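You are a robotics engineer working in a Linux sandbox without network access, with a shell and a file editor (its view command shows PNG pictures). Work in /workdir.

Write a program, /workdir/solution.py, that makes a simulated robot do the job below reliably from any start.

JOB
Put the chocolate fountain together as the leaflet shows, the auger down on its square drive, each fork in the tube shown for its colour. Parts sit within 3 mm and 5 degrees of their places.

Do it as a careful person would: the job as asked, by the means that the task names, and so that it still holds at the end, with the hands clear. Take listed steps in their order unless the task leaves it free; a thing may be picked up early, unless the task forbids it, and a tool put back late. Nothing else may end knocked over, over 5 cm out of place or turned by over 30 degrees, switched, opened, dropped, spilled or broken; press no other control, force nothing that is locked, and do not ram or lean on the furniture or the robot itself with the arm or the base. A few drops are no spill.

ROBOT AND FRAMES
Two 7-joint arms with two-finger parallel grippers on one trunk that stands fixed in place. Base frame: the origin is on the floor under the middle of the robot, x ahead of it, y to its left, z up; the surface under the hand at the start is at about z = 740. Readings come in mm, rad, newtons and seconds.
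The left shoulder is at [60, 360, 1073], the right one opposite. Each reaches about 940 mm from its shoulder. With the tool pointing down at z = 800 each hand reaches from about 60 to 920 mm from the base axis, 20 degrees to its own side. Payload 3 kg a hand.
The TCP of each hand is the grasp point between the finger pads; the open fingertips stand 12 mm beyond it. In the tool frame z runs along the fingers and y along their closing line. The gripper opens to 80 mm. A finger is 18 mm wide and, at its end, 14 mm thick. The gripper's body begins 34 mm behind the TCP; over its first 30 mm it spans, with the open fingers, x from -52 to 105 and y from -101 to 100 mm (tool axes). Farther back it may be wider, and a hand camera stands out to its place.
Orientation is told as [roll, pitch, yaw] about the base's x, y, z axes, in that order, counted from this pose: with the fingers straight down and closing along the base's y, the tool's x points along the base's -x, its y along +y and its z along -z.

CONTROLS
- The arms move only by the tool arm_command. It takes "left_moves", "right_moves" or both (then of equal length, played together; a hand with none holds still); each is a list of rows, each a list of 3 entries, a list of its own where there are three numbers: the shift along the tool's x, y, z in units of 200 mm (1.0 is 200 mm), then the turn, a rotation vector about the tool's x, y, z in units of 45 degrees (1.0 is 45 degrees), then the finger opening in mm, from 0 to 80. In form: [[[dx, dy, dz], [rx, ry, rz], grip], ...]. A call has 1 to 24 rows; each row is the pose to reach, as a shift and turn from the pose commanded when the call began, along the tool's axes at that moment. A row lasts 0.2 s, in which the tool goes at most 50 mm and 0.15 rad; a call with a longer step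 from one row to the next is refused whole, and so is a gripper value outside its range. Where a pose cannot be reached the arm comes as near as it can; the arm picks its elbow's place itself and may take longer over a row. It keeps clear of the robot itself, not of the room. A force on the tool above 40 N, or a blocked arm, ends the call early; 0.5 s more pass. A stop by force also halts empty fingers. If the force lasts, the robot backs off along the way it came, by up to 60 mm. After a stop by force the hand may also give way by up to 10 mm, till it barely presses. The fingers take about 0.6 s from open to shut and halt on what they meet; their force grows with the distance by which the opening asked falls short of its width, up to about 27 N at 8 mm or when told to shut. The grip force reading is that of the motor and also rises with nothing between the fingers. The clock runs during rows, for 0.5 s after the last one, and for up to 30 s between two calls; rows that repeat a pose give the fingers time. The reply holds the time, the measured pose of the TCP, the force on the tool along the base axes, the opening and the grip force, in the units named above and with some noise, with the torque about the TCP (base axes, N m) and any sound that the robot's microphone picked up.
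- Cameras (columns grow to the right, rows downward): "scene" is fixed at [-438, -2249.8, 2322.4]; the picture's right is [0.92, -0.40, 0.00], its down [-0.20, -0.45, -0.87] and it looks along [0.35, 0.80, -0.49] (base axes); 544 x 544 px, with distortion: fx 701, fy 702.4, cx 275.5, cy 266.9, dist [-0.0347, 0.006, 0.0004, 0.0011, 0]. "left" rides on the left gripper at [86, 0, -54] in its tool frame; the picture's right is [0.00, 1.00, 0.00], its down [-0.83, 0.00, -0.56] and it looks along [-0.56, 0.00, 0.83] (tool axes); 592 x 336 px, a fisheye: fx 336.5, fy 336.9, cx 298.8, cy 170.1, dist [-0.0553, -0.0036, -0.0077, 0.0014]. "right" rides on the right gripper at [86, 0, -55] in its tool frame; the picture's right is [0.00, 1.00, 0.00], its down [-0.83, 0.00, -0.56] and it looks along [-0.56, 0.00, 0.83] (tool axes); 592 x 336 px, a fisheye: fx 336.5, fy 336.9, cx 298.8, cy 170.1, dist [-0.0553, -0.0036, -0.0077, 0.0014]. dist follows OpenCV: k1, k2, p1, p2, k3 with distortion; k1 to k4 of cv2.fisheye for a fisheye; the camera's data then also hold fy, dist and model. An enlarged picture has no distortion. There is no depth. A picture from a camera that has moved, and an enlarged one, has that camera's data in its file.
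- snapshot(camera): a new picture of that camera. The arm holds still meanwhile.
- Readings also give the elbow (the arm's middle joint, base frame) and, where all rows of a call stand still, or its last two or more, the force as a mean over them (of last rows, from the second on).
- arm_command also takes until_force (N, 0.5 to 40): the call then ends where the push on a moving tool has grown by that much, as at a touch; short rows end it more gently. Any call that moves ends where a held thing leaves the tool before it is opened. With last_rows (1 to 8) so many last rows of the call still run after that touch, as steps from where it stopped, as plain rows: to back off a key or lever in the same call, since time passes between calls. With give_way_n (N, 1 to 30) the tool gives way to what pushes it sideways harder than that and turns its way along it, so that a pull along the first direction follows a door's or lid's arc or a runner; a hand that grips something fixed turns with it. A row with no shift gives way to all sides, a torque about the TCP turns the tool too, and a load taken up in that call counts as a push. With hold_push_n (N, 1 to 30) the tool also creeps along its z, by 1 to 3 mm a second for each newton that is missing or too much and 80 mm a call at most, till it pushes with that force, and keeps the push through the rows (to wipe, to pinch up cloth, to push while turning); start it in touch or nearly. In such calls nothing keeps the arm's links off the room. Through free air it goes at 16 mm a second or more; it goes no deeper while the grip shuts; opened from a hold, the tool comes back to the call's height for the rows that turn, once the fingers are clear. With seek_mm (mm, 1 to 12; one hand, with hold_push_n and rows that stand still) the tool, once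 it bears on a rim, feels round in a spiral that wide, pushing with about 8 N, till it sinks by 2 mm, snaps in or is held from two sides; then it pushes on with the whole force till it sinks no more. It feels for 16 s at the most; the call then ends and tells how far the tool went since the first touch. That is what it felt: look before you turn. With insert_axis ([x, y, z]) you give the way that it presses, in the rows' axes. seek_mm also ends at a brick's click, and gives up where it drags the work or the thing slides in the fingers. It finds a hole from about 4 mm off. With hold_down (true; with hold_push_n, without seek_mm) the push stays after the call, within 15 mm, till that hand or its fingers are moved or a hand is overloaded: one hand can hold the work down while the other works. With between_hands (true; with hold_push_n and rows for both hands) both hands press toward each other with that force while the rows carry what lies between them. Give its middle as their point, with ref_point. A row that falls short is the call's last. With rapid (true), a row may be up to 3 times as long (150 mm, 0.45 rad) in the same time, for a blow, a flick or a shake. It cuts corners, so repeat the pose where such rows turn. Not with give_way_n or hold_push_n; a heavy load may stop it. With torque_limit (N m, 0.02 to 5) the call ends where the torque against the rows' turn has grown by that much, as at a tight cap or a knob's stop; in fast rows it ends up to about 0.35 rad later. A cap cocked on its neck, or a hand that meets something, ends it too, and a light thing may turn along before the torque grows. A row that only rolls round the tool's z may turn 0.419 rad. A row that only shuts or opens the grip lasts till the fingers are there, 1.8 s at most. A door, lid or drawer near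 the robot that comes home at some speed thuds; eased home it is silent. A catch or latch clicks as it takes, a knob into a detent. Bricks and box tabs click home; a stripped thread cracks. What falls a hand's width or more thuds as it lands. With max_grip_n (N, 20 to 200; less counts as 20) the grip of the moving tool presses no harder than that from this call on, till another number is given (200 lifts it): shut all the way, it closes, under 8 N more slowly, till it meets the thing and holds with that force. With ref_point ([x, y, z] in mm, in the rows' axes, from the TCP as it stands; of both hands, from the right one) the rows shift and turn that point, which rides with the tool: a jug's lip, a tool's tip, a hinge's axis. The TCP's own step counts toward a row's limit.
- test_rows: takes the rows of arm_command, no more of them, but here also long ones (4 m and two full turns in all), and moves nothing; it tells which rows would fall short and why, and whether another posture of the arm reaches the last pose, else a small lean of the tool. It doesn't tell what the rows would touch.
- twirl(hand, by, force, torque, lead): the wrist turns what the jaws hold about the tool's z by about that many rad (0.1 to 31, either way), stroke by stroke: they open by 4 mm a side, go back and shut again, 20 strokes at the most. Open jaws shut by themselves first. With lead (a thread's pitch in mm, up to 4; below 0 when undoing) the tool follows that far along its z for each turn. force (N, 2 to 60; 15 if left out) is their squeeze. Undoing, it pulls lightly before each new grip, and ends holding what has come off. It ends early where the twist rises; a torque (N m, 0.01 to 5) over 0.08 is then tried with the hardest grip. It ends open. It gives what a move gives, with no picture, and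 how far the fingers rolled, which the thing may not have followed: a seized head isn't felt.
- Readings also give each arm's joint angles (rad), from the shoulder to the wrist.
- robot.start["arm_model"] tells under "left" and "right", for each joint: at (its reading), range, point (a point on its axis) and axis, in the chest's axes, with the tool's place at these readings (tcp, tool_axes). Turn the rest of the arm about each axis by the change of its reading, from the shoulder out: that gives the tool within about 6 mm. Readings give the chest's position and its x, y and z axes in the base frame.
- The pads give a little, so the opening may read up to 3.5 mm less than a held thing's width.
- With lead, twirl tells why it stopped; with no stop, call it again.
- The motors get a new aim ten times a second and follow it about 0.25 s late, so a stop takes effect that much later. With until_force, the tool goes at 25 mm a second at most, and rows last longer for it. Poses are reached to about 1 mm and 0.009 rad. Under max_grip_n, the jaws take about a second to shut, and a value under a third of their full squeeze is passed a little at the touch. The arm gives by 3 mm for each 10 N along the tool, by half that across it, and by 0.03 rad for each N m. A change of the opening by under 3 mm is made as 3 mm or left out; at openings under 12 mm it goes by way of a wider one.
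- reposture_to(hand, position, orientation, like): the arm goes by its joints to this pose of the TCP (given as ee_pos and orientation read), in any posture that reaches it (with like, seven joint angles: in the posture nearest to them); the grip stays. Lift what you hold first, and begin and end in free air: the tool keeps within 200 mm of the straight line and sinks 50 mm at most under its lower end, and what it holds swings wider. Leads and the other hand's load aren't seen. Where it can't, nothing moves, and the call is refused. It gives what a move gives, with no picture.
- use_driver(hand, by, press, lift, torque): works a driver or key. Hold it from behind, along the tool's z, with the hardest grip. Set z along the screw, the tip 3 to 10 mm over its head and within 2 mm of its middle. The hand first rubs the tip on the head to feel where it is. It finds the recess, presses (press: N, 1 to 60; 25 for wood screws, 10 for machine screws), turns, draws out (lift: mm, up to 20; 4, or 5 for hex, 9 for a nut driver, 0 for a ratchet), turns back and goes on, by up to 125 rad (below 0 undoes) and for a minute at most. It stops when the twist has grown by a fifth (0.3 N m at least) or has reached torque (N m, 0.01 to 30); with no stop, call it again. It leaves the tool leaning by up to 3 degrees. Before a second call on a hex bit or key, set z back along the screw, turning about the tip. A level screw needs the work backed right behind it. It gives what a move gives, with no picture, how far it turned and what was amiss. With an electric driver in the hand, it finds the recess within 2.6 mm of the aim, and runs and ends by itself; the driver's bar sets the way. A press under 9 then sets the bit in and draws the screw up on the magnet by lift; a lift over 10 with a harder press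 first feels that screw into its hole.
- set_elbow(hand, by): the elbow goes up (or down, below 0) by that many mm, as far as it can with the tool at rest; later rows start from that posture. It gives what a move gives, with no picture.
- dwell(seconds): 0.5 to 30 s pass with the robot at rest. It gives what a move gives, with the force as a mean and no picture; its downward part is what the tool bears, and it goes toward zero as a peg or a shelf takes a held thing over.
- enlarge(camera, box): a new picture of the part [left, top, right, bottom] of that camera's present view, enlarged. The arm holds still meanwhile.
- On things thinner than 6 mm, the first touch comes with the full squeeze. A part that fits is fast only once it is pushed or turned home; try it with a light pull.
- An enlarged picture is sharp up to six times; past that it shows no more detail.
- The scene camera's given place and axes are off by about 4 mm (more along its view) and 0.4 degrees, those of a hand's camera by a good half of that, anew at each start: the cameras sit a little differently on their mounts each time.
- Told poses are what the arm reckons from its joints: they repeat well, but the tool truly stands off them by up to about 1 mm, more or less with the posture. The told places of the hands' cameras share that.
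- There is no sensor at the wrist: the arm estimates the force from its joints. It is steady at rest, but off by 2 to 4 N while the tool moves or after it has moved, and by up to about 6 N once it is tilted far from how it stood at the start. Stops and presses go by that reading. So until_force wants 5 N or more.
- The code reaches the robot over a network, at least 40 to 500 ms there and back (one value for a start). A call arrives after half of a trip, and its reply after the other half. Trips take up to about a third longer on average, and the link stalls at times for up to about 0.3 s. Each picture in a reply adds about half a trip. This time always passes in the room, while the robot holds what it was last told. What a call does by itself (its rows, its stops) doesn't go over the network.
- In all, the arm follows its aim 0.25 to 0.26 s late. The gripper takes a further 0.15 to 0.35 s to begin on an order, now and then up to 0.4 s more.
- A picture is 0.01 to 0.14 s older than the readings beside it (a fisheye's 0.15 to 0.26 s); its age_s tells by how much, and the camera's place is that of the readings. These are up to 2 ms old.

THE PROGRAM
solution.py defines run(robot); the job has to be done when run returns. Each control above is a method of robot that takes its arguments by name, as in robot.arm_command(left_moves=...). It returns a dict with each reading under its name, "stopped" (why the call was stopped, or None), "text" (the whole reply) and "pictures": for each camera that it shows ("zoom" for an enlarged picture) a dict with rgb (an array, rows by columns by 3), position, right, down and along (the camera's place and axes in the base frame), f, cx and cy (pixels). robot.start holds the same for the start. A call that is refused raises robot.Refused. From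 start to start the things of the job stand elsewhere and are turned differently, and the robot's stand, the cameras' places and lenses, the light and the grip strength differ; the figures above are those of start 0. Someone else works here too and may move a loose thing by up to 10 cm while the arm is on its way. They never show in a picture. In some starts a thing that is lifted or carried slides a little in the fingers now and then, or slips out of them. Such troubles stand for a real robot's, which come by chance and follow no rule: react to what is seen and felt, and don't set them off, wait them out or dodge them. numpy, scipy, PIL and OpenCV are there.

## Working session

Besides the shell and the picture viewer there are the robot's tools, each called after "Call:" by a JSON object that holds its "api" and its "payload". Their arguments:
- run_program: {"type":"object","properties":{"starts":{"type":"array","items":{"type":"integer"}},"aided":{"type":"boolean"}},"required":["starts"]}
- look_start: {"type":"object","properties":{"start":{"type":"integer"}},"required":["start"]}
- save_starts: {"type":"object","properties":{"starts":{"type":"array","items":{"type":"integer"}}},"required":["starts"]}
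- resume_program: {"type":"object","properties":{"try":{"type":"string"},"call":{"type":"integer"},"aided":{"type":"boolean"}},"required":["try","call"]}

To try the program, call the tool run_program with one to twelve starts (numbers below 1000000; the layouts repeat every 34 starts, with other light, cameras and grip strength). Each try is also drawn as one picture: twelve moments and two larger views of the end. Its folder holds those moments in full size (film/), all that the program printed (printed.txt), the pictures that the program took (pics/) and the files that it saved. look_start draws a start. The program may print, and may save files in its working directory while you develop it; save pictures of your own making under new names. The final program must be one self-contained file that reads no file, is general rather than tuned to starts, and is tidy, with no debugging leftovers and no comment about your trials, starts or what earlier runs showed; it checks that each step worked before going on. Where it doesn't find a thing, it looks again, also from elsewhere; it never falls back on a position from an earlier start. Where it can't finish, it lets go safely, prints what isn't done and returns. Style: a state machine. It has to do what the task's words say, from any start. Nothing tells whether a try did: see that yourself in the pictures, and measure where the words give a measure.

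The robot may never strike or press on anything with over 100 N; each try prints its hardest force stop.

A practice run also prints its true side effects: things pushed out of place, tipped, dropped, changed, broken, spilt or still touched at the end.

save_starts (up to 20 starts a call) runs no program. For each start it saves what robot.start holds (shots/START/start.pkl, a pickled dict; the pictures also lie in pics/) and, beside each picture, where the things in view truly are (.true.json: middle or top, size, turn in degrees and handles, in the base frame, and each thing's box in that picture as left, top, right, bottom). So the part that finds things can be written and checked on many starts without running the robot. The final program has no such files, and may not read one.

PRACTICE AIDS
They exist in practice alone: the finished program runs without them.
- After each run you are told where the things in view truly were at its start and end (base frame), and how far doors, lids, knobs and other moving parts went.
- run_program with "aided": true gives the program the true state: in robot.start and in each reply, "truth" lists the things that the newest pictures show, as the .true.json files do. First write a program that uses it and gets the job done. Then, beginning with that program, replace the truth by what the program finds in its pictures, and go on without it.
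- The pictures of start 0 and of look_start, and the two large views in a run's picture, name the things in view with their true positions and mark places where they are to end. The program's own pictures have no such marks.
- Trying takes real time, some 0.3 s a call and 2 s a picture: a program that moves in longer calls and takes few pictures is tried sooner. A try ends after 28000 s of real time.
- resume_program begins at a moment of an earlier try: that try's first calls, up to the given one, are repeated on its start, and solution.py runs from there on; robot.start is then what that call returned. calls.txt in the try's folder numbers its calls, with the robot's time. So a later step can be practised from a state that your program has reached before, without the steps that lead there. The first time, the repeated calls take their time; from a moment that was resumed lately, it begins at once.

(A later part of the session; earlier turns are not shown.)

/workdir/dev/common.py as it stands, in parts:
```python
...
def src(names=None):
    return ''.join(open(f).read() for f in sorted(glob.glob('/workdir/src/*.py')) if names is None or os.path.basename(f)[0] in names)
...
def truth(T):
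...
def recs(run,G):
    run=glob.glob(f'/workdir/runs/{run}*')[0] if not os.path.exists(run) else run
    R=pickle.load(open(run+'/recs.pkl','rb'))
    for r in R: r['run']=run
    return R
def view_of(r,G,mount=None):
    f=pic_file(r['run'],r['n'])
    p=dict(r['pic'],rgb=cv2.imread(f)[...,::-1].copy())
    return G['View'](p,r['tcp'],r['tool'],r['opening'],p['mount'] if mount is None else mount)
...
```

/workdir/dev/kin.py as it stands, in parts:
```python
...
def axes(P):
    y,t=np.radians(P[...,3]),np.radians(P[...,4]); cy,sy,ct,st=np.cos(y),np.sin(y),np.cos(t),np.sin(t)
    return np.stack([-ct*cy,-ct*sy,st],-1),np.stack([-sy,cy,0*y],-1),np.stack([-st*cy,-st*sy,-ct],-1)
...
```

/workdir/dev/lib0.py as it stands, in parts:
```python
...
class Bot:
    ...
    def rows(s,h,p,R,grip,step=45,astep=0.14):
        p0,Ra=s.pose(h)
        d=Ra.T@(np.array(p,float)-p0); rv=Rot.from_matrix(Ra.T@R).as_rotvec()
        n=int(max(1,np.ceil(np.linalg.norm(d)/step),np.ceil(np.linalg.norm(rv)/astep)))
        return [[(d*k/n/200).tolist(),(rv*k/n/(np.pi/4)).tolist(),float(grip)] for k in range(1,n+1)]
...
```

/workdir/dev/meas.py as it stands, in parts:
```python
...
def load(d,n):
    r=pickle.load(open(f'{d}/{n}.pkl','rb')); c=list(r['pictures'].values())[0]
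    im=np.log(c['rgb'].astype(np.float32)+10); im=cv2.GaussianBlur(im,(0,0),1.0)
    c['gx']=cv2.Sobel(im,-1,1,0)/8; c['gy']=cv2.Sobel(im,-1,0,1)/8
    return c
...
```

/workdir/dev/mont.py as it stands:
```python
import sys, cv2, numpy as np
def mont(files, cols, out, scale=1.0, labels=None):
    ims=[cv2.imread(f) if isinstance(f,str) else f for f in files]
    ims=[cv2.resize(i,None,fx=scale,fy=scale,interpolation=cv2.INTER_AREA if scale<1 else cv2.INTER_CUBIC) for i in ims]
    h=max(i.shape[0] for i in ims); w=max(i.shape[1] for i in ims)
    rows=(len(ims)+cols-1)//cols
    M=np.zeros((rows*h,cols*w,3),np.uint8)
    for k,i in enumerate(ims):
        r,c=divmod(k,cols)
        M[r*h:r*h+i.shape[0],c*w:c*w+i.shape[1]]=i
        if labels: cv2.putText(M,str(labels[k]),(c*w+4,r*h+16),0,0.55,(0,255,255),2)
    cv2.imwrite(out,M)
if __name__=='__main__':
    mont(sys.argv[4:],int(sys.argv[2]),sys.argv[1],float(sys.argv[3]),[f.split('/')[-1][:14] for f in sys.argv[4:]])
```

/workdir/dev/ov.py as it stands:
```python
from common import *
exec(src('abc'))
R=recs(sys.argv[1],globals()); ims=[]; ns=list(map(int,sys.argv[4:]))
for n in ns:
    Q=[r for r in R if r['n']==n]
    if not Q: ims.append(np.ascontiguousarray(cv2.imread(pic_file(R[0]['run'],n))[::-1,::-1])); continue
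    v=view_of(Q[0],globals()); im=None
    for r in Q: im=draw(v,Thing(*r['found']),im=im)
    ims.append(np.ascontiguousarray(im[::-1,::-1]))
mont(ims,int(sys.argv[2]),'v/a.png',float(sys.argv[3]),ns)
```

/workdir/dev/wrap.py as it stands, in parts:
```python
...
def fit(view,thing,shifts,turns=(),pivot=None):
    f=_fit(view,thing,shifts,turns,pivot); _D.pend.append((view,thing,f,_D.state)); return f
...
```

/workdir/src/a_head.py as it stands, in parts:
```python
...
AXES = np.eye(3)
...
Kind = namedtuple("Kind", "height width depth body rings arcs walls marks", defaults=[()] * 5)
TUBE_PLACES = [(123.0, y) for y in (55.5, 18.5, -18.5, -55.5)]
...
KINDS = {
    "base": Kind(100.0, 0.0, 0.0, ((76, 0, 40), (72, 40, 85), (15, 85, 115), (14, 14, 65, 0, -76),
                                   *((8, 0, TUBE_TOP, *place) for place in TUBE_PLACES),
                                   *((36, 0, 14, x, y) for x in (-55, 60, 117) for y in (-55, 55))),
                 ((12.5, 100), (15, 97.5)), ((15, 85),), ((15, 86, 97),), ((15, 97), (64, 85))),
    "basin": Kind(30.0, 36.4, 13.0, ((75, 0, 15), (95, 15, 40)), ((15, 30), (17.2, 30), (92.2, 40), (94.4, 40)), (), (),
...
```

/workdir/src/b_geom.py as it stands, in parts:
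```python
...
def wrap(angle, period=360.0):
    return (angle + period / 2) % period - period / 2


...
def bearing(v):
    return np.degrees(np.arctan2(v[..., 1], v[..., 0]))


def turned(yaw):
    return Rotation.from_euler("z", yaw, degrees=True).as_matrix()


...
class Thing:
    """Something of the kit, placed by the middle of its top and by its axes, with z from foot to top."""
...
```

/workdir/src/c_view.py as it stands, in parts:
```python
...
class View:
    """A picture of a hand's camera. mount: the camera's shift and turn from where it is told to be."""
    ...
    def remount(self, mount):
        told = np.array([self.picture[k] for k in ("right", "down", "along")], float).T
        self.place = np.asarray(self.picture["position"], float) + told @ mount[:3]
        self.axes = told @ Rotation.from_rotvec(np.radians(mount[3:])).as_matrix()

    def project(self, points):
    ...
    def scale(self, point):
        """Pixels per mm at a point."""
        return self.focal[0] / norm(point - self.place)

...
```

```bash
cd /workdir; for s in 0 10 18 29; do echo == $s; grep -v 'fit#' runs/018_start$s/log.txt | cut -c1-260 | head -50; done; ls runs/018_start10; tail -30 runs/018_start10/printed.txt
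```

```text
== 0
[0 t0] survey
    (array([665. , -42.5]), 171) basin[544 192] large[424 450] crown[724 112] riser[ 510 -299] riser[ 808 -140] riser[ 874 -335] small[794 206] medium[860 438] red[ 598 -277] yellow[ 583 -206] green[ 605 -311] blue[ 591 -242] auger[719 301]
[20 t26] read_leaflet
forks, from the base's +y to its -y: blue, green, yellow, red
[24 t41] calibrate
   go#38 right [ 639.7   14.  1031.1  232.5    0. ] off 1.4 swivel 25 slack 4 q[-0.0, 0.58, 0.74, 1.51, -0.41, 1.2, -3.26]
   go#42 right [ 400. -400. 1150.    0.    0.] off 3.1 swivel -25 slack 89 q[-0.72, -0.78, 0.46, 2.48, 0.32, 1.39, -0.44]
   go#58 left [ 581.2  -87.3 1031.1   67.5    0. ] off 1.1 swivel 23 slack 6 q[1.27, 0.57, -0.72, 1.52, 0.39, 1.2, 1.68]
   mounts {'left': [-0.17, -0.42, 5.81, 0.21, -0.18, 0.13], 'right': [1.91, -0.52, -0.67, 0.1, -0.36, -0.06]} [662.7 -41.9 840. ] 171.7332621600747 left 588.0 far 1078.799999999992
   STOP 61 stopped in row 16 (left hand): the arm was blocked; the commanded pose is now the measured one
the left arm was stopped: stopped in row 16 (left hand): the arm was blocked; the commanded pose is now the measured one
   go#62 right [ 666.1  -50.2 1023.5  112.5   -8. ] off 0.9 swivel 27 slack 101 q[-0.2, 0.58, 0.81, 1.57, -0.3, 1.14, -1.33]
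   go#63 right [666.1 -50.2 923.5 112.5  -8. ] off 1.6 swivel 29 slack 89 q[-0.16, 0.7, 0.73, 1.66, -0.38, 0.95, -1.3]
   go#66 right [662.7 -72.  918.7  90.  -22. ] off 1.1 swivel 30 slack 69 q[-0.34, 0.66, 0.8, 1.86, -0.14, 0.66, -1.14]
   go#69 right [ 662.6  -71.1 1018.2   90.2  -22. ] off 1.2 swivel 26 slack 89 q[-0.43, 0.52, 0.92, 1.81, -0.08, 0.85, -1.14]
   go#70 right [ 400. -400. 1150.    0.    0.] off 2.5 swivel -32 slack 89 q[-0.85, -0.84, 0.55, 2.49, 0.41, 1.43, -0.52]
   go#71 left [ 533.   166.1 1000.5 -112.5   22. ] off 0.6 swivel -32 slack 95 q[2.16, -0.52, -1.54, 2.21, -0.94, 1.27, -0.86]
   go#72 left [ 533.   166.1  900.5 -112.5   22. ] off 1.6 swivel -34 slack 71 q[2.41, -0.61, -1.87, 2.25, -1.12, 1.14, -0.72]
   go#75 left [508.9 226.1 894.7 -45.   -8. ] off 0.9 swivel -33 slack 29 q[1.9, -0.53, -1.73, 2.52, -0.88, 0.59, 0.09]
   STOP 78 stopped in row 4 (left hand): the arm was blocked; the commanded pose is now the measured one
the left arm was stopped: stopped in row 4 (left hand): the arm was blocked; the commanded pose is now the measured one
   go#79 left [516.6 235.5 991.2 -55.3 -10.7] off 0.7 swivel -40 slack 59 q[1.58, -0.69, -1.34, 2.48, -0.76, 0.84, -0.18]
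   STOP 80 stopped in row 5 (left hand): the arm was blocked; the commanded pose is now the measured one
the left arm was stopped: stopped in row 5 (left hand): the arm was blocked; the commanded pose is now the measured one
   go#81 left [ 415.3  452.9 1016.5  -22.5   -8. ] off 1.4 swivel -49 slack 43 q[0.74, -0.99, -1.02, 2.72, -0.85, 1.11, -0.03]
   STOP 82 stopped in row 7 (left hand): the arm was blocked; the commanded pose is now the measured one
the left arm was stopped: stopped in row 7 (left hand): the arm was blocked; the commanded pose is now the measured one
   go#83 left [ 422.1  447.9 1051.9  -22.5   -7.8] off 0.7 swivel -49 slack 66 q[0.77, -1.01, -0.95, 2.66, -0.78, 1.19, -0.02]
   go#84 left [ 430.   330.  1120.   -22.5   -7.8] off 0.9 swivel -40 slack 102 q[0.95, -0.92, -0.72, 2.57, -0.58, 1.25, 0.19]
   STOP 85 stopped in row 6 (left hand): the arm was blocked (forearm on something outside); the commanded pose is now the measured one
the left arm was stopped: stopped in row 6 (left hand): the arm was blocked (forearm on something outside); the commanded pose is now the measured one
   go#86 left [ 689.7   98.  1007.6 -157.5   22. ] off 0.5 swivel -40 slack 68 q[2.63, -0.72, -1.96, 1.77, -1.15, 1.09, -1.67]
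   go#87 left [ 689.7   98.   837.6 -157.5   22. ] off 0.7 swivel -46 slack 37 q[2.73, -1.0, -2.13, 1.77, -1.48, 0.98, -1.47]
   go#90 left [716.4 117.4 845.  -37.5  -8. ] off 0.8 swivel -49 slack 54 q[2.7, -1.02, -2.17, 1.64, -1.01, 0.9, 0.23]
   go#93 left [702.2 133.3 840.2 -45.  -22. ] off 0.6 swivel -53 slack 18 q[2.54, -1.02, -2.16, 1.85, -1.18, 0.55, 0.2]
   go#96 left [702.  133.1 940.2 -44.6 -22. ] off 0.7 swivel -52 slack 35 q[2.41, -0.91, -1.96, 1.88, -1.02, 0.69, 0.12]
   go#97 left [ 768.2  180.7  937.6 -135.    22. ] off 1.1 swivel -49 slack 78 q[2.69, -0.98, -2.05, 1.51, -1.31, 1.24, -1.43]
   go#98 left [ 768.2  180.7  837.6 -135.    22. ] off 1.3 swivel -50 slack 62 q[2.74, -1.12, -2.14, 1.5, -1.43, 1.15, -1.36]
   go#101 left [ 767.6  181.8 1007.7 -135.1   21.9] off 0.4 swivel -48 slack 91 q[2.66, -0.9, -1.97, 1.48, -1.24, 1.33, -1.5]
   go#102 left [ 600.   100.  1120.  -135.1   21.9] off 0.9 swivel -39 slack 101 q[2.4, -0.59, -1.56, 1.84, -0.98, 1.44, -1.31]
   go#103 left [785.8 209.9 890.  -22.5  -8. ] off 1.4 swivel -45 slack 73 q[2.69, -0.99, -2.24, 1.45, -0.85, 0.97, 0.23]
   go#104 left [785.8 209.9 845.  -22.5  -8. ] off 1.1 swivel -48 slack 65 q[2.68, -1.08, -2.23, 1.44, -0.96, 0.94, 0.26]
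   go#107 left [786.1 210.  890.9 -22.8  -8.2] off 0.7 swivel -48 slack 72 q[2.65, -1.02, -2.18, 1.45, -0.92, 1.0, 0.25]
   go#108 left [ 779.   180.5 1010.2   60.   -22. ] off 1.3 swivel -41 slack 25 q[2.85, -0.86, -2.18, 1.3, -1.08, 1.4, 1.8]
   go#109 left [779.  180.5 840.2  60.  -22. ] off 1.0 swivel -46 slack 17 q[2.86, -1.11, -2.24, 1.36, -1.31, 1.23, 1.96]
   go#112 left [ 778.7  180.4 1010.    59.9  -22.3] off 0.9 swivel -46 slack 25 q[2.82, -0.92, -2.08, 1.29, -1.17, 1.45, 1.81]
   STOP 113 stopped in row 15 (left hand): the arm was blocked (forearm on something outside); the commanded pose is now the measured one
the left arm was stopped: stopped in row 15 (left hand): the arm was blocked (forearm on something outside); the commanded pose is now the measured one
   STOP 114 stopped in row 3 (left hand): the arm was blocked (forearm on something outside); the commanded pose is now the measured one
the left arm was stopped: stopped in row 3 (left hand): the arm was blocked (forearm on something outside); the commanded pose is now the measured one
== 10
[0 t0] survey
    (array([579.5,  -9.5]), -169) basin[484 235] large[506 452] crown[764 -80] riser[ 521 -239] riser[ 822 -326] riser[ 656 -376] small[722 206] medium[700 440] red[ 594 -234] yellow[ 612 -161] green[ 587 -268] blue[ 603 -197] auger[731 312]
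[20 t28] read_leaflet
forks, from the base's +y to its -y: blue, green, yellow, red
[24 t44] calibrate
   mounts {'left': [1.83, -1.1, 3.87, -0.15, 0.2, 0.01], 'right': [0.59, 6.04, 1.35, 0.94, 0.27, 0.08]} [579.8  -8.2 840. ] -168.9394076894817 left 584.0 far 1017.9999999999955
   go#61 left [ 400.  400. 1150.    0.    0.] off 1.4 swivel -49 slack 89 q[0.92, -1.02, -0.73, 2.47, -0.61, 1.56, 0.49]
   go#62 right [ 605.7  -34.  1016.1  -45.    22. ] off 1.9 swivel 26 slack 53 q[-0.28, 0.55, 0.87, 1.69, -0.04, 1.18, 1.34]
   go#63 right [605.7 -34.  916.1 -45.   22. ] off 1.1 swivel 30 slack 57 q[-0.24, 0.67, 0.8, 1.77, -0.12, 0.99, 1.33]
   go#67 right [584.3 -15.9 923.5 120.   -8. ] off 0.7 swivel 50 slack 79 q[-0.47, 0.88, 1.2, 1.86, -0.8, 1.04, -1.07]
   go#70 right [583.8 -38.  918.7  97.5 -22. ] off 0.6 swivel 53 slack 63 q[-0.67, 0.91, 1.24, 2.04, -0.73, 0.74, -0.8]
   go#73 right [ 583.4  -38.1 1019.    97.6  -22. ] off 0.6 swivel 51 slack 84 q[-0.77, 0.82, 1.44, 1.99, -0.59, 0.91, -0.83]
   go#74 right [ 400. -400. 1150.    0.    0.] off 1.3 swivel 43 slack 89 q[-2.31, 0.96, 2.46, 2.47, -0.54, 1.51, 0.43]
   STOP 75 stopped in row 8 (left hand): the arm was blocked (forearm on something outside); the commanded pose is now the measured one
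the left arm was stopped: stopped in row 8 (left hand): the arm was blocked (forearm on something outside); the commanded pose is now the measured one
   STOP 76 stopped in row 5 (left hand): the arm was blocked (forearm on something outside); the commanded pose is now the measured one
the left arm was stopped: stopped in row 5 (left hand): the arm was blocked (forearm on something outside); the commanded pose is now the measured one
   STOP 77 stopped in row 3 (left hand): the arm was blocked (forearm on something outside); the commanded pose is now the measured one
the left arm was stopped: stopped in row 3 (left hand): the arm was blocked (forearm on something outside); the commanded pose is now the measured one
   STOP 78 stopped in row 5 (left hand): the arm was blocked (forearm on something outside); the commanded pose is now the measured one
the left arm was stopped: stopped in row 5 (left hand): the arm was blocked (forearm on something outside); the commanded pose is now the measured one
   go#79 left [ 497.2  451.3 1016.5    7.5   -8. ] off 0.7 swivel -31 slack 66 q[0.88, -0.59, -1.07, 2.54, -0.68, 0.88, 0.42]
   go#80 left [497.2 451.3 846.5   7.5  -8. ] off 0.9 swivel -22 slack 7 q[1.71, -0.36, -2.07, 2.59, -0.92, 0.36, 0.58]
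   go#83 left [ 497.2  451.6 1017.3    7.4   -8.1] off 0.9 swivel -31 slack 66 q[0.86, -0.59, -1.06, 2.54, -0.67, 0.87, 0.41]
   go#84 left [ 430.   330.  1120.     7.4   -8.1] off 0.8 swivel -31 slack 100 q[0.82, -0.83, -0.6, 2.58, -0.54, 1.21, 0.66]
   STOP 85 stopped in row 10 (left hand): the arm was blocked (forearm on something outside); the commanded pose is now the measured one
the left arm was stopped: stopped in row 10 (left hand): the arm was blocked (forearm on something outside); the commanded pose is now the measured one
   go#86 left [ 400.  400. 1150.    0.    0.] off 0.8 swivel -39 slack 89 q[0.75, -0.91, -0.64, 2.48, -0.49, 1.48, 0.38]
   go#88 right [ 764.  -116.5  882.6  -90.    22. ] off 1.8 swivel -34 slack 26 q[-2.38, -0.94, 2.43, 1.37, 1.08, 1.14, 1.31]
   go#89 right [ 764.  -116.5  837.6  -90.    22. ] off 0.9 swivel -38 slack 28 q[-2.35, -1.04, 2.38, 1.35, 1.18, 1.13, 1.26]
   go#92 right [ 764.1 -115.9  882.6  -89.9   21.8] off 0.9 swivel -39 slack 26 q[-2.33, -0.98, 2.33, 1.37, 1.15, 1.18, 1.29]
   go#94 right [760.6 -88.2 845.   67.5  -8. ] off 0.9 swivel -36 slack 69 q[-2.31, -1.0, 2.46, 1.35, 0.83, 0.96, -1.23]
   go#97 right [735.  -87.8 840.2  15.  -22. ] off 0.9 swivel -42 slack 15 q[-2.05, -0.96, 2.35, 1.68, 1.1, 0.53, -0.52]
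   go#100 right [ 735.   -87.4 1009.8   15.3  -21.8] off 0.9 swivel -41 slack 50 q[-1.87, -0.76, 2.07, 1.69, 0.87, 0.78, -0.36]
   go#101 right [ 400. -400. 1150.    0.    0.] off 2.4 swivel -35 slack 89 q[-0.91, -0.88, 0.59, 2.49, 0.45, 1.44, -0.56]
   go#103 left [ 690.4  188.2 1007.6 -150.    22. ] off 0.7 swivel -33 slack 64 q[2.44, -0.6, -1.96, 1.9, -1.07, 1.01, -1.66]
   go#104 left [ 690.4  188.2  837.6 -150.    22. ] off 0.6 swivel -40 slack 33 q[2.6, -0.88, -2.19, 1.89, -1.43, 0.9, -1.42]
   go#107 left [ 690.8  188.  1007.8 -150.    22. ] off 0.8 swivel -37 slack 64 q[2.4, -0.65, -1.9, 1.89, -1.12, 1.05, -1.64]
   go#108 left [ 600.  100. 1120. -150.   22.] off 0.7 swivel -30 slack 96 q[2.27, -0.46, -1.54, 1.93, -0.89, 1.23, -1.6]
   go#110 left [714.9 201.1 945.   37.5  -8. ] off 1.5 swivel -34 slack 56 q[2.63, -0.71, -2.21, 1.72, -0.8, 1.02, 1.38]
   go#111 left [714.9 201.1 845.   37.5  -8. ] off 1.1 swivel -42 slack 54 q[2.64, -0.92, -2.23, 1.72, -1.04, 0.95, 1.5]
   go#114 left [696.  191.5 840.2  30.  -22. ] off 0.7 swivel -38 slack 33 q[2.62, -0.86, -2.23, 1.88, -1.39, 0.86, 1.7]
   go#117 left [ 695.9  191.8 1010.4   30.2  -21.9] off 1.7 swivel -34 slack 49 q[2.44, -0.62, -1.95, 1.87, -1.08, 1.03, 1.47]
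   STOP 118 stopped in row 9 (left hand): the arm was blocked; the commanded pose is now the measured one
the left arm was stopped: stopped in row 9 (left hand): the arm was blocked; the commanded pose is now the measured one
   STOP 119 stopped in row 4 (left hand): the arm was blocked; the commanded pose is now the measured one
the left arm was stopped: stopped in row 4 (left hand): the arm was blocked; the commanded pose is now the measured one
   STOP 120 stopped in row 4 (left hand): the arm was blocked (forearm on something outside); the commanded pose is now the measured one
the left arm was stopped: stopped in row 4 (left hand): the arm was blocked (forearm on something outside); the commanded pose is now the measured one
   STOP 121 stopped in row 4 (left hand): the arm was blocked (forearm on something outside); the commanded pose is now the measured one
== 18
[0 t0] survey
    (array([545.,  -8.]), -20) basin[550 240] large[545 440] crown[773  40] riser[ 438 -284] riser[772 -88] riser[ 851 -230] small[737 181] medium[842 397] red[ 570 -271] yellow[ 555 -203] green[ 576 -306] blue[ 563 -236] auger[761 274]
[20 t25] read_leaflet
forks, from the base's +y to its -y: blue, green, yellow, red
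[24 t39] calibrate
   go#56 left [621.7 -61.1 957.9 -60.   25. ] off 0.3 swivel 22 slack 3 q[0.85, 1.02, -0.36, 0.78, 0.12, 1.78, -0.45]
   go#59 left [ 580.7  -83.7 1031.1   67.5    0. ] off 0.9 swivel 24 slack 6 q[1.28, 0.57, -0.74, 1.52, 0.4, 1.21, 1.66]
   mounts {'left': [1.93, -0.4, 3.82, -0.32, 0.27, -0.06], 'right': [-2.14, 1.23, 4.34, -0.15, 0.18, 0.07]} [548.3  -7.2 840. ] -19.389727717104922 left 580.0 far 1019.5999999999954
   STOP 62 stopped in row 16 (left hand): the arm was blocked; the commanded pose is now the measured one
the left arm was stopped: stopped in row 16 (left hand): the arm was blocked; the commanded pose is now the measured one
   go#63 left [ 400.  400. 1150.    0.    0.] off 0.7 swivel -50 slack 89 q[0.93, -1.03, -0.73, 2.46, -0.61, 1.57, 0.5]
   go#72 right [ 400. -400. 1150.    0.    0.] off 1.4 swivel -21 slack 89 q[-0.62, -0.76, 0.39, 2.49, 0.27, 1.37, -0.39]
   STOP 73 stopped in row 7 (left hand): the arm was blocked (forearm on something outside); the commanded pose is now the measured one
the left arm was stopped: stopped in row 7 (left hand): the arm was blocked (forearm on something outside); the commanded pose is now the measured one
   STOP 74 stopped in row 5 (left hand): the arm was blocked (forearm on something outside); the commanded pose is now the measured one
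the left arm was stopped: stopped in row 5 (left hand): the arm was blocked (forearm on something outside); the commanded pose is now the measured one
   STOP 75 stopped in row 3 (left hand): the arm was blocked (forearm on something outside); the commanded pose is now the measured one
the left arm was stopped: stopped in row 3 (left hand): the arm was blocked (forearm on something outside); the commanded pose is now the measured one
   STOP 76 stopped in row 6 (left hand): the arm was blocked (forearm on something outside); the commanded pose is now the measured one
the left arm was stopped: stopped in row 6 (left hand): the arm was blocked (forearm on something outside); the commanded pose is now the measured one
   go#77 left [ 536.1  440.5 1016.5    0.    -8. ] off 0.6 swivel -33 slack 66 q[1.11, -0.57, -1.24, 2.43, -0.7, 0.89, 0.33]
   STOP 78 stopped in row 7 (left hand): the arm was blocked; the commanded pose is now the measured one
the left arm was stopped: stopped in row 7 (left hand): the arm was blocked; the commanded pose is now the measured one
   go#79 left [ 536.3  441.5 1050.4   -0.4   -8.1] off 0.5 swivel -32 slack 77 q[1.02, -0.56, -1.12, 2.39, -0.61, 0.96, 0.27]
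   go#80 left [ 600.   330.  1120.    -0.4   -8.1] off 1.7 swivel -22 slack 99 q[1.32, -0.35, -1.16, 2.11, -0.4, 1.06, 0.33]
   STOP 81 stopped in row 9 (left hand): the arm was blocked (forearm on something outside); the commanded pose is now the measured one
the left arm was stopped: stopped in row 9 (left hand): the arm was blocked (forearm on something outside); the commanded pose is now the measured one
   go#82 left [ 400.  400. 1150.    0.    0.] off 0.7 swivel -38 slack 89 q[0.74, -0.9, -0.63, 2.48, -0.48, 1.47, 0.36]
   go#84 right [ 734.4   57.9 1007.6  135.    22. ] off 1.1 swivel 36 slack 11 q[0.33, 1.01, 0.69, 0.85, -0.96, 1.46, -1.47]
   go#85 right [747.2  65.8 837.6 135.   22. ] off 1.0 swivel 34 slack 5 q[0.39, 1.27, 0.58, 0.77, -1.0, 1.25, -1.42]
   go#88 right [ 734.7   58.5 1008.   135.2   21.9] off 0.7 swivel 36 slack 11 q[0.33, 1.01, 0.7, 0.85, -0.96, 1.46, -1.48]
   go#91 right [765.9  34.6 845.   37.5  -8. ] off 2.1 swivel 32 slack 20 q[0.22, 1.14, 0.52, 0.99, -0.54, 0.99, 0.05]
   go#94 right [745.2  28.5 840.2  22.5 -22. ] off 0.9 swivel 23 slack 32 q[0.18, 0.95, 0.42, 1.42, -0.7, 0.52, 0.55]
   go#97 right [ 745.5   28.9 1010.7   22.5  -22.1] off 1.1 swivel 22 slack 63 q[0.12, 0.7, 0.53, 1.42, -0.54, 0.77, 0.42]
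   go#100 left [ 701.7  171.5 1007.6 -165.    22. ] off 1.5 swivel -36 slack 53 q[2.44, -0.65, -1.96, 1.88, -1.09, 0.93, -1.91]
   go#101 left [ 701.7  171.5  837.6 -165.    22. ] off 0.9 swivel -41 slack 21 q[2.6, -0.92, -2.2, 1.86, -1.45, 0.8, -1.66]
   go#104 left [ 701.5  170.9  937.9 -164.9   21.9] off 0.8 swivel -40 slack 38 q[2.49, -0.77, -2.03, 1.9, -1.26, 0.88, -1.79]
   go#107 left [731.6 173.9 890.   52.5  -8. ] off 1.6 swivel -40 slack 38 q[2.74, -0.88, -2.25, 1.58, -0.92, 1.07, 1.7]
   go#108 left [731.6 173.9 845.   52.5  -8. ] off 1.0 swivel -41 slack 37 q[2.77, -0.95, -2.29, 1.58, -0.98, 1.02, 1.74]
   go#111 left [713.2 162.7 840.2  37.5 -22. ] off 0.9 swivel -41 slack 28 q[2.72, -0.93, -2.22, 1.74, -1.37, 0.98, 1.79]
   go#114 left [ 713.5  162.9 1010.4   37.1  -21.8] off 1.2 swivel -38 slack 41 q[2.58, -0.7, -1.99, 1.73, -1.11, 1.16, 1.6]
   go#115 left [ 600.   330.  1120.    37.1  -21.8] off 1.4 swivel -35 slack 58 q[1.48, -0.58, -1.17, 2.18, -0.96, 1.16, 1.36]
   go#117 left [823.7 428.6 838.1 120.   22. ] off 1.5 swivel 37 slack 21 q[0.31, 1.07, -0.71, 1.27, 1.15, 1.08, 1.4]
   go#121 left [833.4 399.3 845.5 -15.   -8. ] off 0.6 swivel 33 slack 53 q[0.34, 1.03, -0.6, 1.25, 0.7, 0.93, -0.64]
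   go#143 left [ 400.  400. 1150.    0.    0.] off 0.9 swivel -22 slack 89 q[0.42, -0.77, -0.41, 2.49, -0.3, 1.38, 0.17]
   go#158 right [ 640.2 -290.2  865.9  -90.    22. ] off 1.9 swivel 24 slack 48 q[-0.7, 0.56, 0.76, 2.11, 0.02, 0.6, 1.53]
   go#162 right [ 643.4 -281.2  868.2   97.5   -8. ] off 0.5 swivel 47 slack 61 q[-0.95, 0.86, 1.13, 2.02, -0.84, 0.89, -1.09]
   go#165 right [ 653.1 -305.2  859.1  105.   -22. ] off 0.9 swivel 58 slack 79 q[-1.05, 1.04, 1.18, 1.93, -0.72, 0.96, -1.4]
   go#169 right [ 631.  -225.   865.9  -82.5   22. ] off 0.7 swivel 25 slack 49 q[-0.58, 0.57, 0.76, 2.09, -0.0, 0.63, 1.54]
   go#173 right [ 632.9 -215.6  868.2  105.    -8. ] off 0.7 swivel 48 slack 62 q[-0.84, 0.88, 1.13, 2.0, -0.84, 0.9, -1.1]
== 29
[0 t0] survey
    (array([492.5,  20.5]), 5) basin[558 266] large[506 476] crown[748  -8] riser[ 726 -356] riser[ 383 -143] riser[ 874 -230] small[746 166] medium[802 426] red[ 571 -239] yellow[ 564 -170] green[ 574 -276] blue[ 568 -207] auger[728 290]
[20 t31] read_leaflet
forks, from the base's +y to its -y: blue, green, yellow, red
[24 t46] calibrate
   go#38 right [ 583.8   77.  1031.1  240.     0. ] off 0.3 swivel 21 slack 4 q[0.16, 0.54, 0.68, 1.54, -0.35, 1.18, -3.29]
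   mounts {'left': [1.09, -1.18, 6.42, -0.19, 0.09, -0.03], 'right': [-1.8, -0.94, 3.31, -0.12, 0.31, -0.0]} [494.3  23.2 840. ] 4.519909867711179 left 584.0 far 1033.9999999999945
   go#61 left [ 400.  400. 1150.    0.    0.] off 0.8 swivel -49 slack 89 q[0.91, -1.01, -0.72, 2.46, -0.6, 1.56, 0.48]
   go#62 right [ 520.2   -2.6 1016.1  -45.    22. ] off 1.6 swivel 23 slack 49 q[-0.44, 0.41, 1.1, 1.96, 0.02, 1.05, 1.4]
   go#63 right [520.2  -2.6 916.1 -45.   22. ] off 0.6 swivel 29 slack 55 q[-0.32, 0.57, 0.96, 2.04, -0.11, 0.84, 1.43]
   go#67 right [499.7  16.1 923.5 127.5  -8. ] off 0.7 swivel 52 slack 71 q[-0.52, 0.89, 1.33, 2.04, -0.87, 1.02, -0.99]
   go#70 right [509.3  -2.8 918.7 120.  -22. ] off 0.8 swivel 60 slack 74 q[-0.67, 1.01, 1.35, 2.1, -0.79, 0.9, -1.02]
   go#73 right [ 509.7   -2.5 1018.8  120.2  -22. ] off 0.8 swivel 60 slack 96 q[-0.76, 0.95, 1.56, 2.05, -0.67, 1.07, -1.02]
   go#74 right [ 400. -400. 1150.    0.    0.] off 2.4 swivel 45 slack 89 q[-2.27, 0.97, 2.44, 2.45, -0.56, 1.53, 0.45]
   STOP 75 stopped in row 7 (left hand): the arm was blocked (forearm on something outside); the commanded pose is now the measured one
the left arm was stopped: stopped in row 7 (left hand): the arm was blocked (forearm on something outside); the commanded pose is now the measured one
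   go#76 left [516.1 291.  994.7 -30.   -8. ] off 0.5 swivel -36 slack 60 q[1.4, -0.62, -1.25, 2.51, -0.75, 0.86, 0.15]
   go#77 left [516.1 291.  894.7 -30.   -8. ] off 2.3 swivel -30 slack 27 q[1.73, -0.48, -1.71, 2.55, -0.85, 0.55, 0.2]
   STOP 80 stopped in row 3 (left hand): the arm was blocked (forearm on something outside); the commanded pose is now the measured one
the left arm was stopped: stopped in row 3 (left hand): the arm was blocked (forearm on something outside); the commanded pose is now the measured one
   go#81 left [515.9 292.2 994.7 -31.6  -8.9] off 0.6 swivel -33 slack 58 q[1.35, -0.59, -1.23, 2.52, -0.7, 0.81, 0.08]
   STOP 82 stopped in row 7 (left hand): the arm was blocked (forearm on something outside); the commanded pose is now the measured one
the left arm was stopped: stopped in row 7 (left hand): the arm was blocked (forearm on something outside); the commanded pose is now the measured one
   go#87 left [491.  450.5 841.7  60.  -22. ] off 0.7 swivel 24 slack 1 q[1.04, 0.38, -1.1, 2.73, 0.0, 0.03, 1.05]
   go#90 left [ 490.7  450.8 1012.1   60.1  -22.2] off 0.8 swivel 25 slack 40 q[2.12, 0.53, -2.22, 2.68, 0.22, 0.56, 0.76]
   go#91 left [ 400.  400. 1150.    0.    0.] off 1.4 swivel 34 slack 89 q[2.24, 0.87, -2.56, 2.48, 0.44, 1.44, -0.56]
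   go#93 right [752.3 -44.2 837.6 -82.5  22. ] off 1.7 swivel -38 slack 28 q[-2.32, -1.08, 2.41, 1.25, 1.15, 1.15, 1.27]
   go#97 right [744.1 -16.2 845.   67.5  -8. ] off 0.9 swivel -38 slack 57 q[-2.23, -1.06, 2.44, 1.25, 0.84, 1.01, -1.11]
   go#100 right [721.5 -23.  840.2  30.  -22. ] off 0.7 swivel -39 slack 18 q[-2.03, -0.97, 2.39, 1.61, 1.13, 0.58, -0.72]
   go#103 right [ 721.6  -23.6 1010.5   30.1  -22. ] off 0.4 swivel -39 slack 52 q[-1.88, -0.75, 2.14, 1.63, 0.89, 0.8, -0.55]
   go#104 right [ 400. -400. 1150.    0.    0.] off 2.2 swivel -34 slack 89 q[-0.89, -0.87, 0.58, 2.48, 0.44, 1.44, -0.55]
   go#106 left [ 714.4  147.7 1007.6 -150.    22. ] off 2.5 swivel -34 slack 72 q[2.64, -0.65, -2.08, 1.74, -1.05, 1.06, -1.66]
   go#107 left [ 714.4  147.7  837.6 -150.    22. ] off 1.5 swivel -45 slack 41 q[2.7, -0.99, -2.17, 1.74, -1.44, 0.98, -1.44]
   go#110 left [ 715.3  147.1 1007.6 -150.1   21.9] off 1.0 swivel -43 slack 72 q[2.56, -0.77, -1.93, 1.73, -1.18, 1.16, -1.62]
   go#111 left [ 600.   100.  1120.  -150.1   21.9] off 1.1 swivel -34 slack 96 q[2.28, -0.53, -1.52, 1.92, -0.96, 1.27, -1.57]
   go#114 left [737.8 162.6 845.   22.5  -8. ] off 0.9 swivel -46 slack 61 q[2.71, -1.02, -2.21, 1.58, -1.07, 0.99, 1.25]
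   go#117 left [724.7 144.7 840.2  45.  -22. ] off 0.7 swivel -44 slack 22 q[2.78, -1.0, -2.2, 1.64, -1.36, 1.09, 1.9]
   go#120 left [ 725.   144.6 1010.7   45.1  -22. ] off 0.9 swivel -43 slack 33 q[2.68, -0.8, -1.99, 1.6, -1.15, 1.3, 1.73]
   STOP 121 stopped in row 12 (left hand): the arm was blocked (forearm on something outside); the commanded pose is now the measured one
the left arm was stopped: stopped in row 12 (left hand): the arm was blocked (forearm on something outside); the commanded pose is now the measured one
   STOP 122 stopped in row 2 (left hand): the arm was blocked; the commanded pose is now the measured one
the left arm was stopped: stopped in row 2 (left hand): the arm was blocked; the commanded pose is now the measured one
   STOP 123 stopped in row 2 (left hand): the arm was blocked (forearm on something outside); the commanded pose is now the measured one
the left arm was stopped: stopped in row 2 (left hand): the arm was blocked (forearm on something outside); the commanded pose is now the measured one
   STOP 124 stopped in row 5 (left hand): the arm was blocked (forearm on something outside); the commanded pose is now the measured one
the left arm was stopped: stopped in row 5 (left hand): the arm was blocked (forearm on something outside); the commanded pose is now the measured one
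   STOP 125 stopped in row 5 (left hand): the arm was blocked; the commanded pose is now the measured one
the left arm was stopped: stopped in row 5 (left hand): the arm was blocked; the commanded pose is now the measured one
   STOP 126 stopped in row 2 (left hand): the arm was blocked (forearm on something outside); the commanded pose is now the measured one
the left arm was stopped: stopped in row 2 (left hand): the arm was blocked (forearm on something outside); the commanded pose is now the measured one
calls.txt
film
film.png
log.txt
pics
printed.txt
recs.pkl
solution.py
END progress 0 troubles {} calls 172 cpu 20 t 342.0
```

```bash
cd /workdir; cat > dev/b1.py <<'EOF'
from common import *
exec(src('abcd'))
runs=['017_start0','018_start0','018_start10','018_start18','018_start29']
obs=[]
for ri,run in enumerate(runs):
    for r in recs(run,globals()):
        if r['state']!='calibrate' or r['score']<0.42: continue
        v=view_of(r,globals(),np.zeros(6)); b=Thing(*r['found']); px=[];sc=[];dz=[]
        for p in TUBE_PLACES:
            t=Thing('tube',b.top+b.axes@np.r_[p,-6]); f=fit(v,t,AXES[:2]*1.5); px.append(v.project(f.thing.top)); sc.append(f.score)
        KINDS['spigot']=Kind(0.,0,0,(),((12.5,0),))
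        f=fit(v,Thing('spigot',b.top),AXES[:2]*1.0); px.append(v.project(f.thing.top)); sc.append(f.score)
        obs.append(dict(run=ri,hand=r['pic']['hand'],r={k:r[k] for k in r if k!='pic'},pic={k:x for k,x in r['pic'].items()},px=np.array(px),sc=np.array(sc),base=(b.top,b.axes),scale=v.scale(b.top)))
        print(ri,r['n'],r['pic']['hand'],round(r['score'],2),np.round(sc,2))
pickle.dump(obs,open('v/obs.pkl','wb'))
EOF
cd dev && time python b1.py 2>&1 | tail -12; cd ..; python dev/ov.py 018_start29 3 0.9 $(grep 'fit#' runs/018_start29/log.txt | head -6 | sed 's/.*fit#\([0-9]*\).*/\1/')
```

```text
4 36 right 0.74 [0.81 0.85 0.85 0.83 0.48]
4 40 right 0.78 [0.82 0.88 0.88 0.83 0.66]
4 47 left 0.77 [0.85 0.87 0.88 0.89 0.51]
4 50 left 0.77 [0.9  0.9  0.89 0.85 0.61]
4 53 left 0.77 [0.85 0.84 0.82 0.77 0.71]
4 56 left 0.8 [0.86 0.85 0.85 0.85 0.71]
4 60 left 0.74 [0.83 0.84 0.84 0.84 0.53]
Traceback (most recent call last):
  File "/workdir/dev/b1.py", line 15, in <module>
    pickle.dump(obs,open('v/obs.pkl','wb'))
                    ~~~~^^^^^^^^^^^^^^^^^^
FileNotFoundError: [Errno 2] No such file or directory: 'v/obs.pkl'
real	0m17.218s
user	0m16.576s
sys	0m0.823s
```

```bash
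cd /workdir; python dev/b1.py > /dev/null; cat > dev/b2.py <<'EOF'
from common import *
exec(src('abcd'))
np.set_printoptions(suppress=True,precision=2,linewidth=200)
obs=pickle.load(open('v/obs.pkl','rb'))
for o in obs:
    o['view']=View(dict(o['pic'],rgb=np.zeros((8,8,3),np.uint8)),o['r']['tcp'],o['r']['tool'],80,np.zeros(6))
B={}
for o in obs: B.setdefault(o['run'],o['base'])
n=len(B)
def res(x,show=False,fixz=False):
    g=x[:4]; rows=[]; 
    marks=np.array([(123+g[0],k*(37+g[1]),-6+g[2]) for k in(1.5,.5,-.5,-1.5)]+[(0,0,g[3])])
    for o in obs:
        p=x[4+15*o['run']:][:15]; m=p[3:9] if o['hand']=='left' else p[9:]
        o['view'].remount(m); top,ax=B[o['run']]
        P=np.r_[top[:2]+p[:2],840]+marks@(turned(bearing(ax[:,0])+p[2])).T
        d=(o['view'].project(P)-o['px'])/o['scale']
        if show: print(o['run'],o['hand'],d.ravel())
        rows.append((d*np.array([1,1,1,1,0.6])[:,None]).ravel()/0.3)
    for i in range(n): rows.append(x[4+15*i+3:][:12]/np.tile([2.5,2.5,3,.3,.3,.3],2))
    return np.concatenate(rows)
s=least_squares(res,np.zeros(4+15*n),loss='soft_l1'); x=s.x
C=np.linalg.inv(s.jac.T@s.jac)
res(x,True); print('geom dx,dpitch,dz,bossz',x[:4],np.sqrt(np.diag(C))[:4])
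for i in range(n):
    p=x[4+15*i:][:15]; t=truth([o for o in obs if o['run']==i][0]['pic']['truth'])['base'][0]
    print(B[i][0][:2]+p[:2]-t[:2],round(wrap(bearing(B[i][1][:,0])+p[2]-t[3]),2),p[3:9],p[9:],np.sqrt(np.diag(C))[4+15*i+3:][:6])
EOF
python dev/b2.py
```

```text
0 right [-0.06 -0.1  -0.2  -0.13 -0.22 -0.02 -0.26  0.54 -0.49  0.18]
0 right [ 0.04 -0.14  0.03 -0.12  0.06 -0.14  0.08 -0.02  0.27 -1.34]
0 right [ 0.06  0.19  0.06 -0.04  0.06 -0.05  0.06 -0.19  0.3  -0.58]
0 right [ 0.12  0.03  0.02  0.16  0.2  -0.14  0.08 -0.43  0.46 -0.14]
0 right [-0.16  0.27 -0.03  0.25 -0.08  0.2   0.03  0.26 -0.4   0.77]
0 left [-0.01 -0.21 -0.14 -0.1  -0.06 -0.05 -0.07 -0.03 -0.35 -1.07]
0 left [ 0.32  0.02  0.27  0.    0.06 -0.01  0.01 -0.09  0.05 -0.3 ]
0 left [ 0.21  0.13  0.04 -0.08 -0.02 -0.26 -0.04 -0.43  0.89 -0.02]
0 left [-0.18  0.38  0.02  0.39  0.25  0.47  0.3   0.43  0.2  -0.03]
0 left [-0.39 -0.   -0.26  0.01 -0.1   0.05 -0.07  0.07 -0.54  0.02]
1 right [-0.16 -0.08 -0.37 -0.14 -0.42 -0.06 -0.41  0.27 -0.65  0.1 ]
1 right [-0.04 -0.05  0.02 -0.03  0.08 -0.04  0.02 -0.07 -0.12 -1.36]
1 right [ 0.19  0.31  0.15  0.05  0.16 -0.1   0.01 -0.19  0.57 -0.44]
1 right [ 0.03  0.03 -0.    0.16  0.14 -0.12  0.07 -0.35  0.41 -0.14]
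1 right [-0.09  0.21  0.09  0.22  0.12  0.18  0.22  0.12 -0.46  0.24]
1 left [-0.12 -0.16 -0.2  -0.02 -0.18  0.05 -0.18  0.   -0.34 -0.93]
1 left [ 0.51 -0.02  0.2  -0.04  0.05 -0.03 -0.03 -0.06 -0.01 -0.32]
1 left [ 0.26  0.17  0.08 -0.02  0.02 -0.25  0.01 -0.44  0.96  0.  ]
1 left [-0.25  0.27 -0.03  0.25  0.18  0.34  0.24  0.34  0.34 -0.12]
1 left [-0.36 -0.07 -0.12 -0.01  0.    0.11  0.01  0.06 -0.62 -0.  ]
2 right [ 0.29 -0.56  0.12 -0.85  0.04 -1.23 -0.05 -1.7   0.31 -1.7 ]
2 right [ 0.32  0.61  0.24  0.32  0.19 -0.01  0.05 -0.22  1.13 -0.14]
2 right [-0.31  0.61 -0.04  0.22  0.18  0.06  0.33  0.11  0.35  1.52]
2 right [-0.81 -0.06 -0.23 -0.    0.21  0.3   0.71  0.53 -0.67  1.22]
2 right [-0.94 -0.25 -1.15 -0.11 -1.38  0.   -1.64  0.13 -1.8  -1.06]
2 left [ 0.63 -0.15  0.27 -0.12  0.03 -0.16 -0.14 -0.19  0.15 -0.87]
2 left [-0.    0.78  0.03  0.53 -0.08  0.15  0.03 -0.11  1.14  0.67]
2 left [-0.02  0.33  0.27  0.44  0.58  0.39  0.97  0.46  0.41  1.4 ]
2 left [-0.4  -0.5  -0.29 -0.18 -0.36  0.13 -0.39  0.54 -1.81 -0.88]
2 left [ 0.36 -0.75  0.02 -0.43 -0.21 -0.21 -0.44  0.07 -0.84 -0.71]
3 right [ 0.08  0.52  0.1   0.34  0.07  0.08  0.13 -0.02  0.7   0.62]
3 right [-0.14 -0.01 -0.1   0.08  0.04  0.08  0.08  0.21  0.08  0.31]
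3 right [-0.13 -0.17 -0.12  0.02 -0.02  0.24  0.12  0.65 -0.71  0.74]
3 right [ 0.07 -0.39 -0.05 -0.37 -0.21 -0.27 -0.42 -0.22  0.43 -1.53]
3 right [ 0.19  0.01  0.06 -0.1   0.03 -0.14 -0.18 -0.22 -0.01 -0.37]
3 left [ 0.12  0.3   0.16  0.19  0.21  0.12  0.46 -0.13  0.5   0.46]
3 left [-0.34  0.05 -0.04  0.08  0.01  0.14  0.28  0.09 -0.2   0.71]
3 left [-0.22 -0.1  -0.18 -0.12 -0.39 -0.21 -0.36 -0.09 -0.63  0.09]
3 left [ 0.15 -0.16  0.03  0.08 -0.01  0.15 -0.03  0.07 -0.78 -0.41]
3 left [ 0.16 -0.11  0.12 -0.11 -0.05 -0.16 -0.26 -0.23  0.24 -0.52]
4 right [ 0.08  0.44  0.09  0.31  0.28  0.14  0.32 -0.19  1.1   0.6 ]
4 right [-0.3  -0.3  -0.07 -0.16  0.01 -0.04  0.12  0.    0.75  1.12]
4 right [-0.32 -0.03 -0.43  0.05 -0.42  0.17 -0.57  0.35 -1.31 -0.15]
4 right [ 0.18 -0.21  0.13 -0.4   0.06 -0.54 -0.09 -0.46 -0.05 -1.69]
4 right [ 0.08  0.47 -0.03  0.12 -0.06  0.02  0.1  -0.23  0.21  0.63]
4 left [-0.12  0.1  -0.08  0.15 -0.03  0.09  0.06  0.23 -0.17  0.73]
4 left [-0.24 -0.05 -0.18  0.06 -0.14  0.14 -0.03  0.33 -0.35  0.53]
4 left [ 0.08 -0.26  0.01 -0.12 -0.1  -0.07 -0.28 -0.15 -0.6   0.13]
4 left [ 0.22  0.18  0.08  0.12  0.01  0.05 -0.04 -0.15  0.37 -0.53]
4 left [ 0.2  -0.2   0.23 -0.35  0.32 -0.42  0.3  -0.52  0.64  0.07]
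geom dx,dpitch,dz,bossz [ 3.19  1.05  0.24 -0.22] [0.31 0.09 0.15 0.29]
[ 0.82 -0.65] -0.2 [ 0.05 -0.59  1.12  0.04 -0.18  0.09] [ 1.14  0.4  -7.24  0.19 -0.21 -0.19] [0.45 0.48 0.66 0.1  0.1  0.21]
[ 0.81 -0.63] -0.19 [-0.21 -0.59  1.22  0.05 -0.15  0.1 ] [ 1.01  0.6  -7.13  0.23 -0.17 -0.18] [0.44 0.46 0.66 0.09 0.1  0.21]
[ 1.34 -0.91] 0.06 [ 3.16  0.2  -1.84 -0.01 -0.06 -0.38] [ 0.34  4.78 -3.99  0.56  0.24  0.52] [0.66 0.67 0.73 0.14 0.14 0.36]
[0.01 2.  ] -0.35 [ 2.49  0.52 -1.78 -0.21  0.16 -0.1 ] [-1.67  1.92 -2.37 -0.15  0.1  -0.06] [0.49 0.45 0.64 0.09 0.11 0.2 ]
[-0.6   0.68] -0.34 [ 1.15 -0.06  1.75 -0.    0.09 -0.17] [-1.71  0.55 -3.13  0.09  0.26  0.05] [0.41 0.45 0.63 0.09 0.09 0.21]
```

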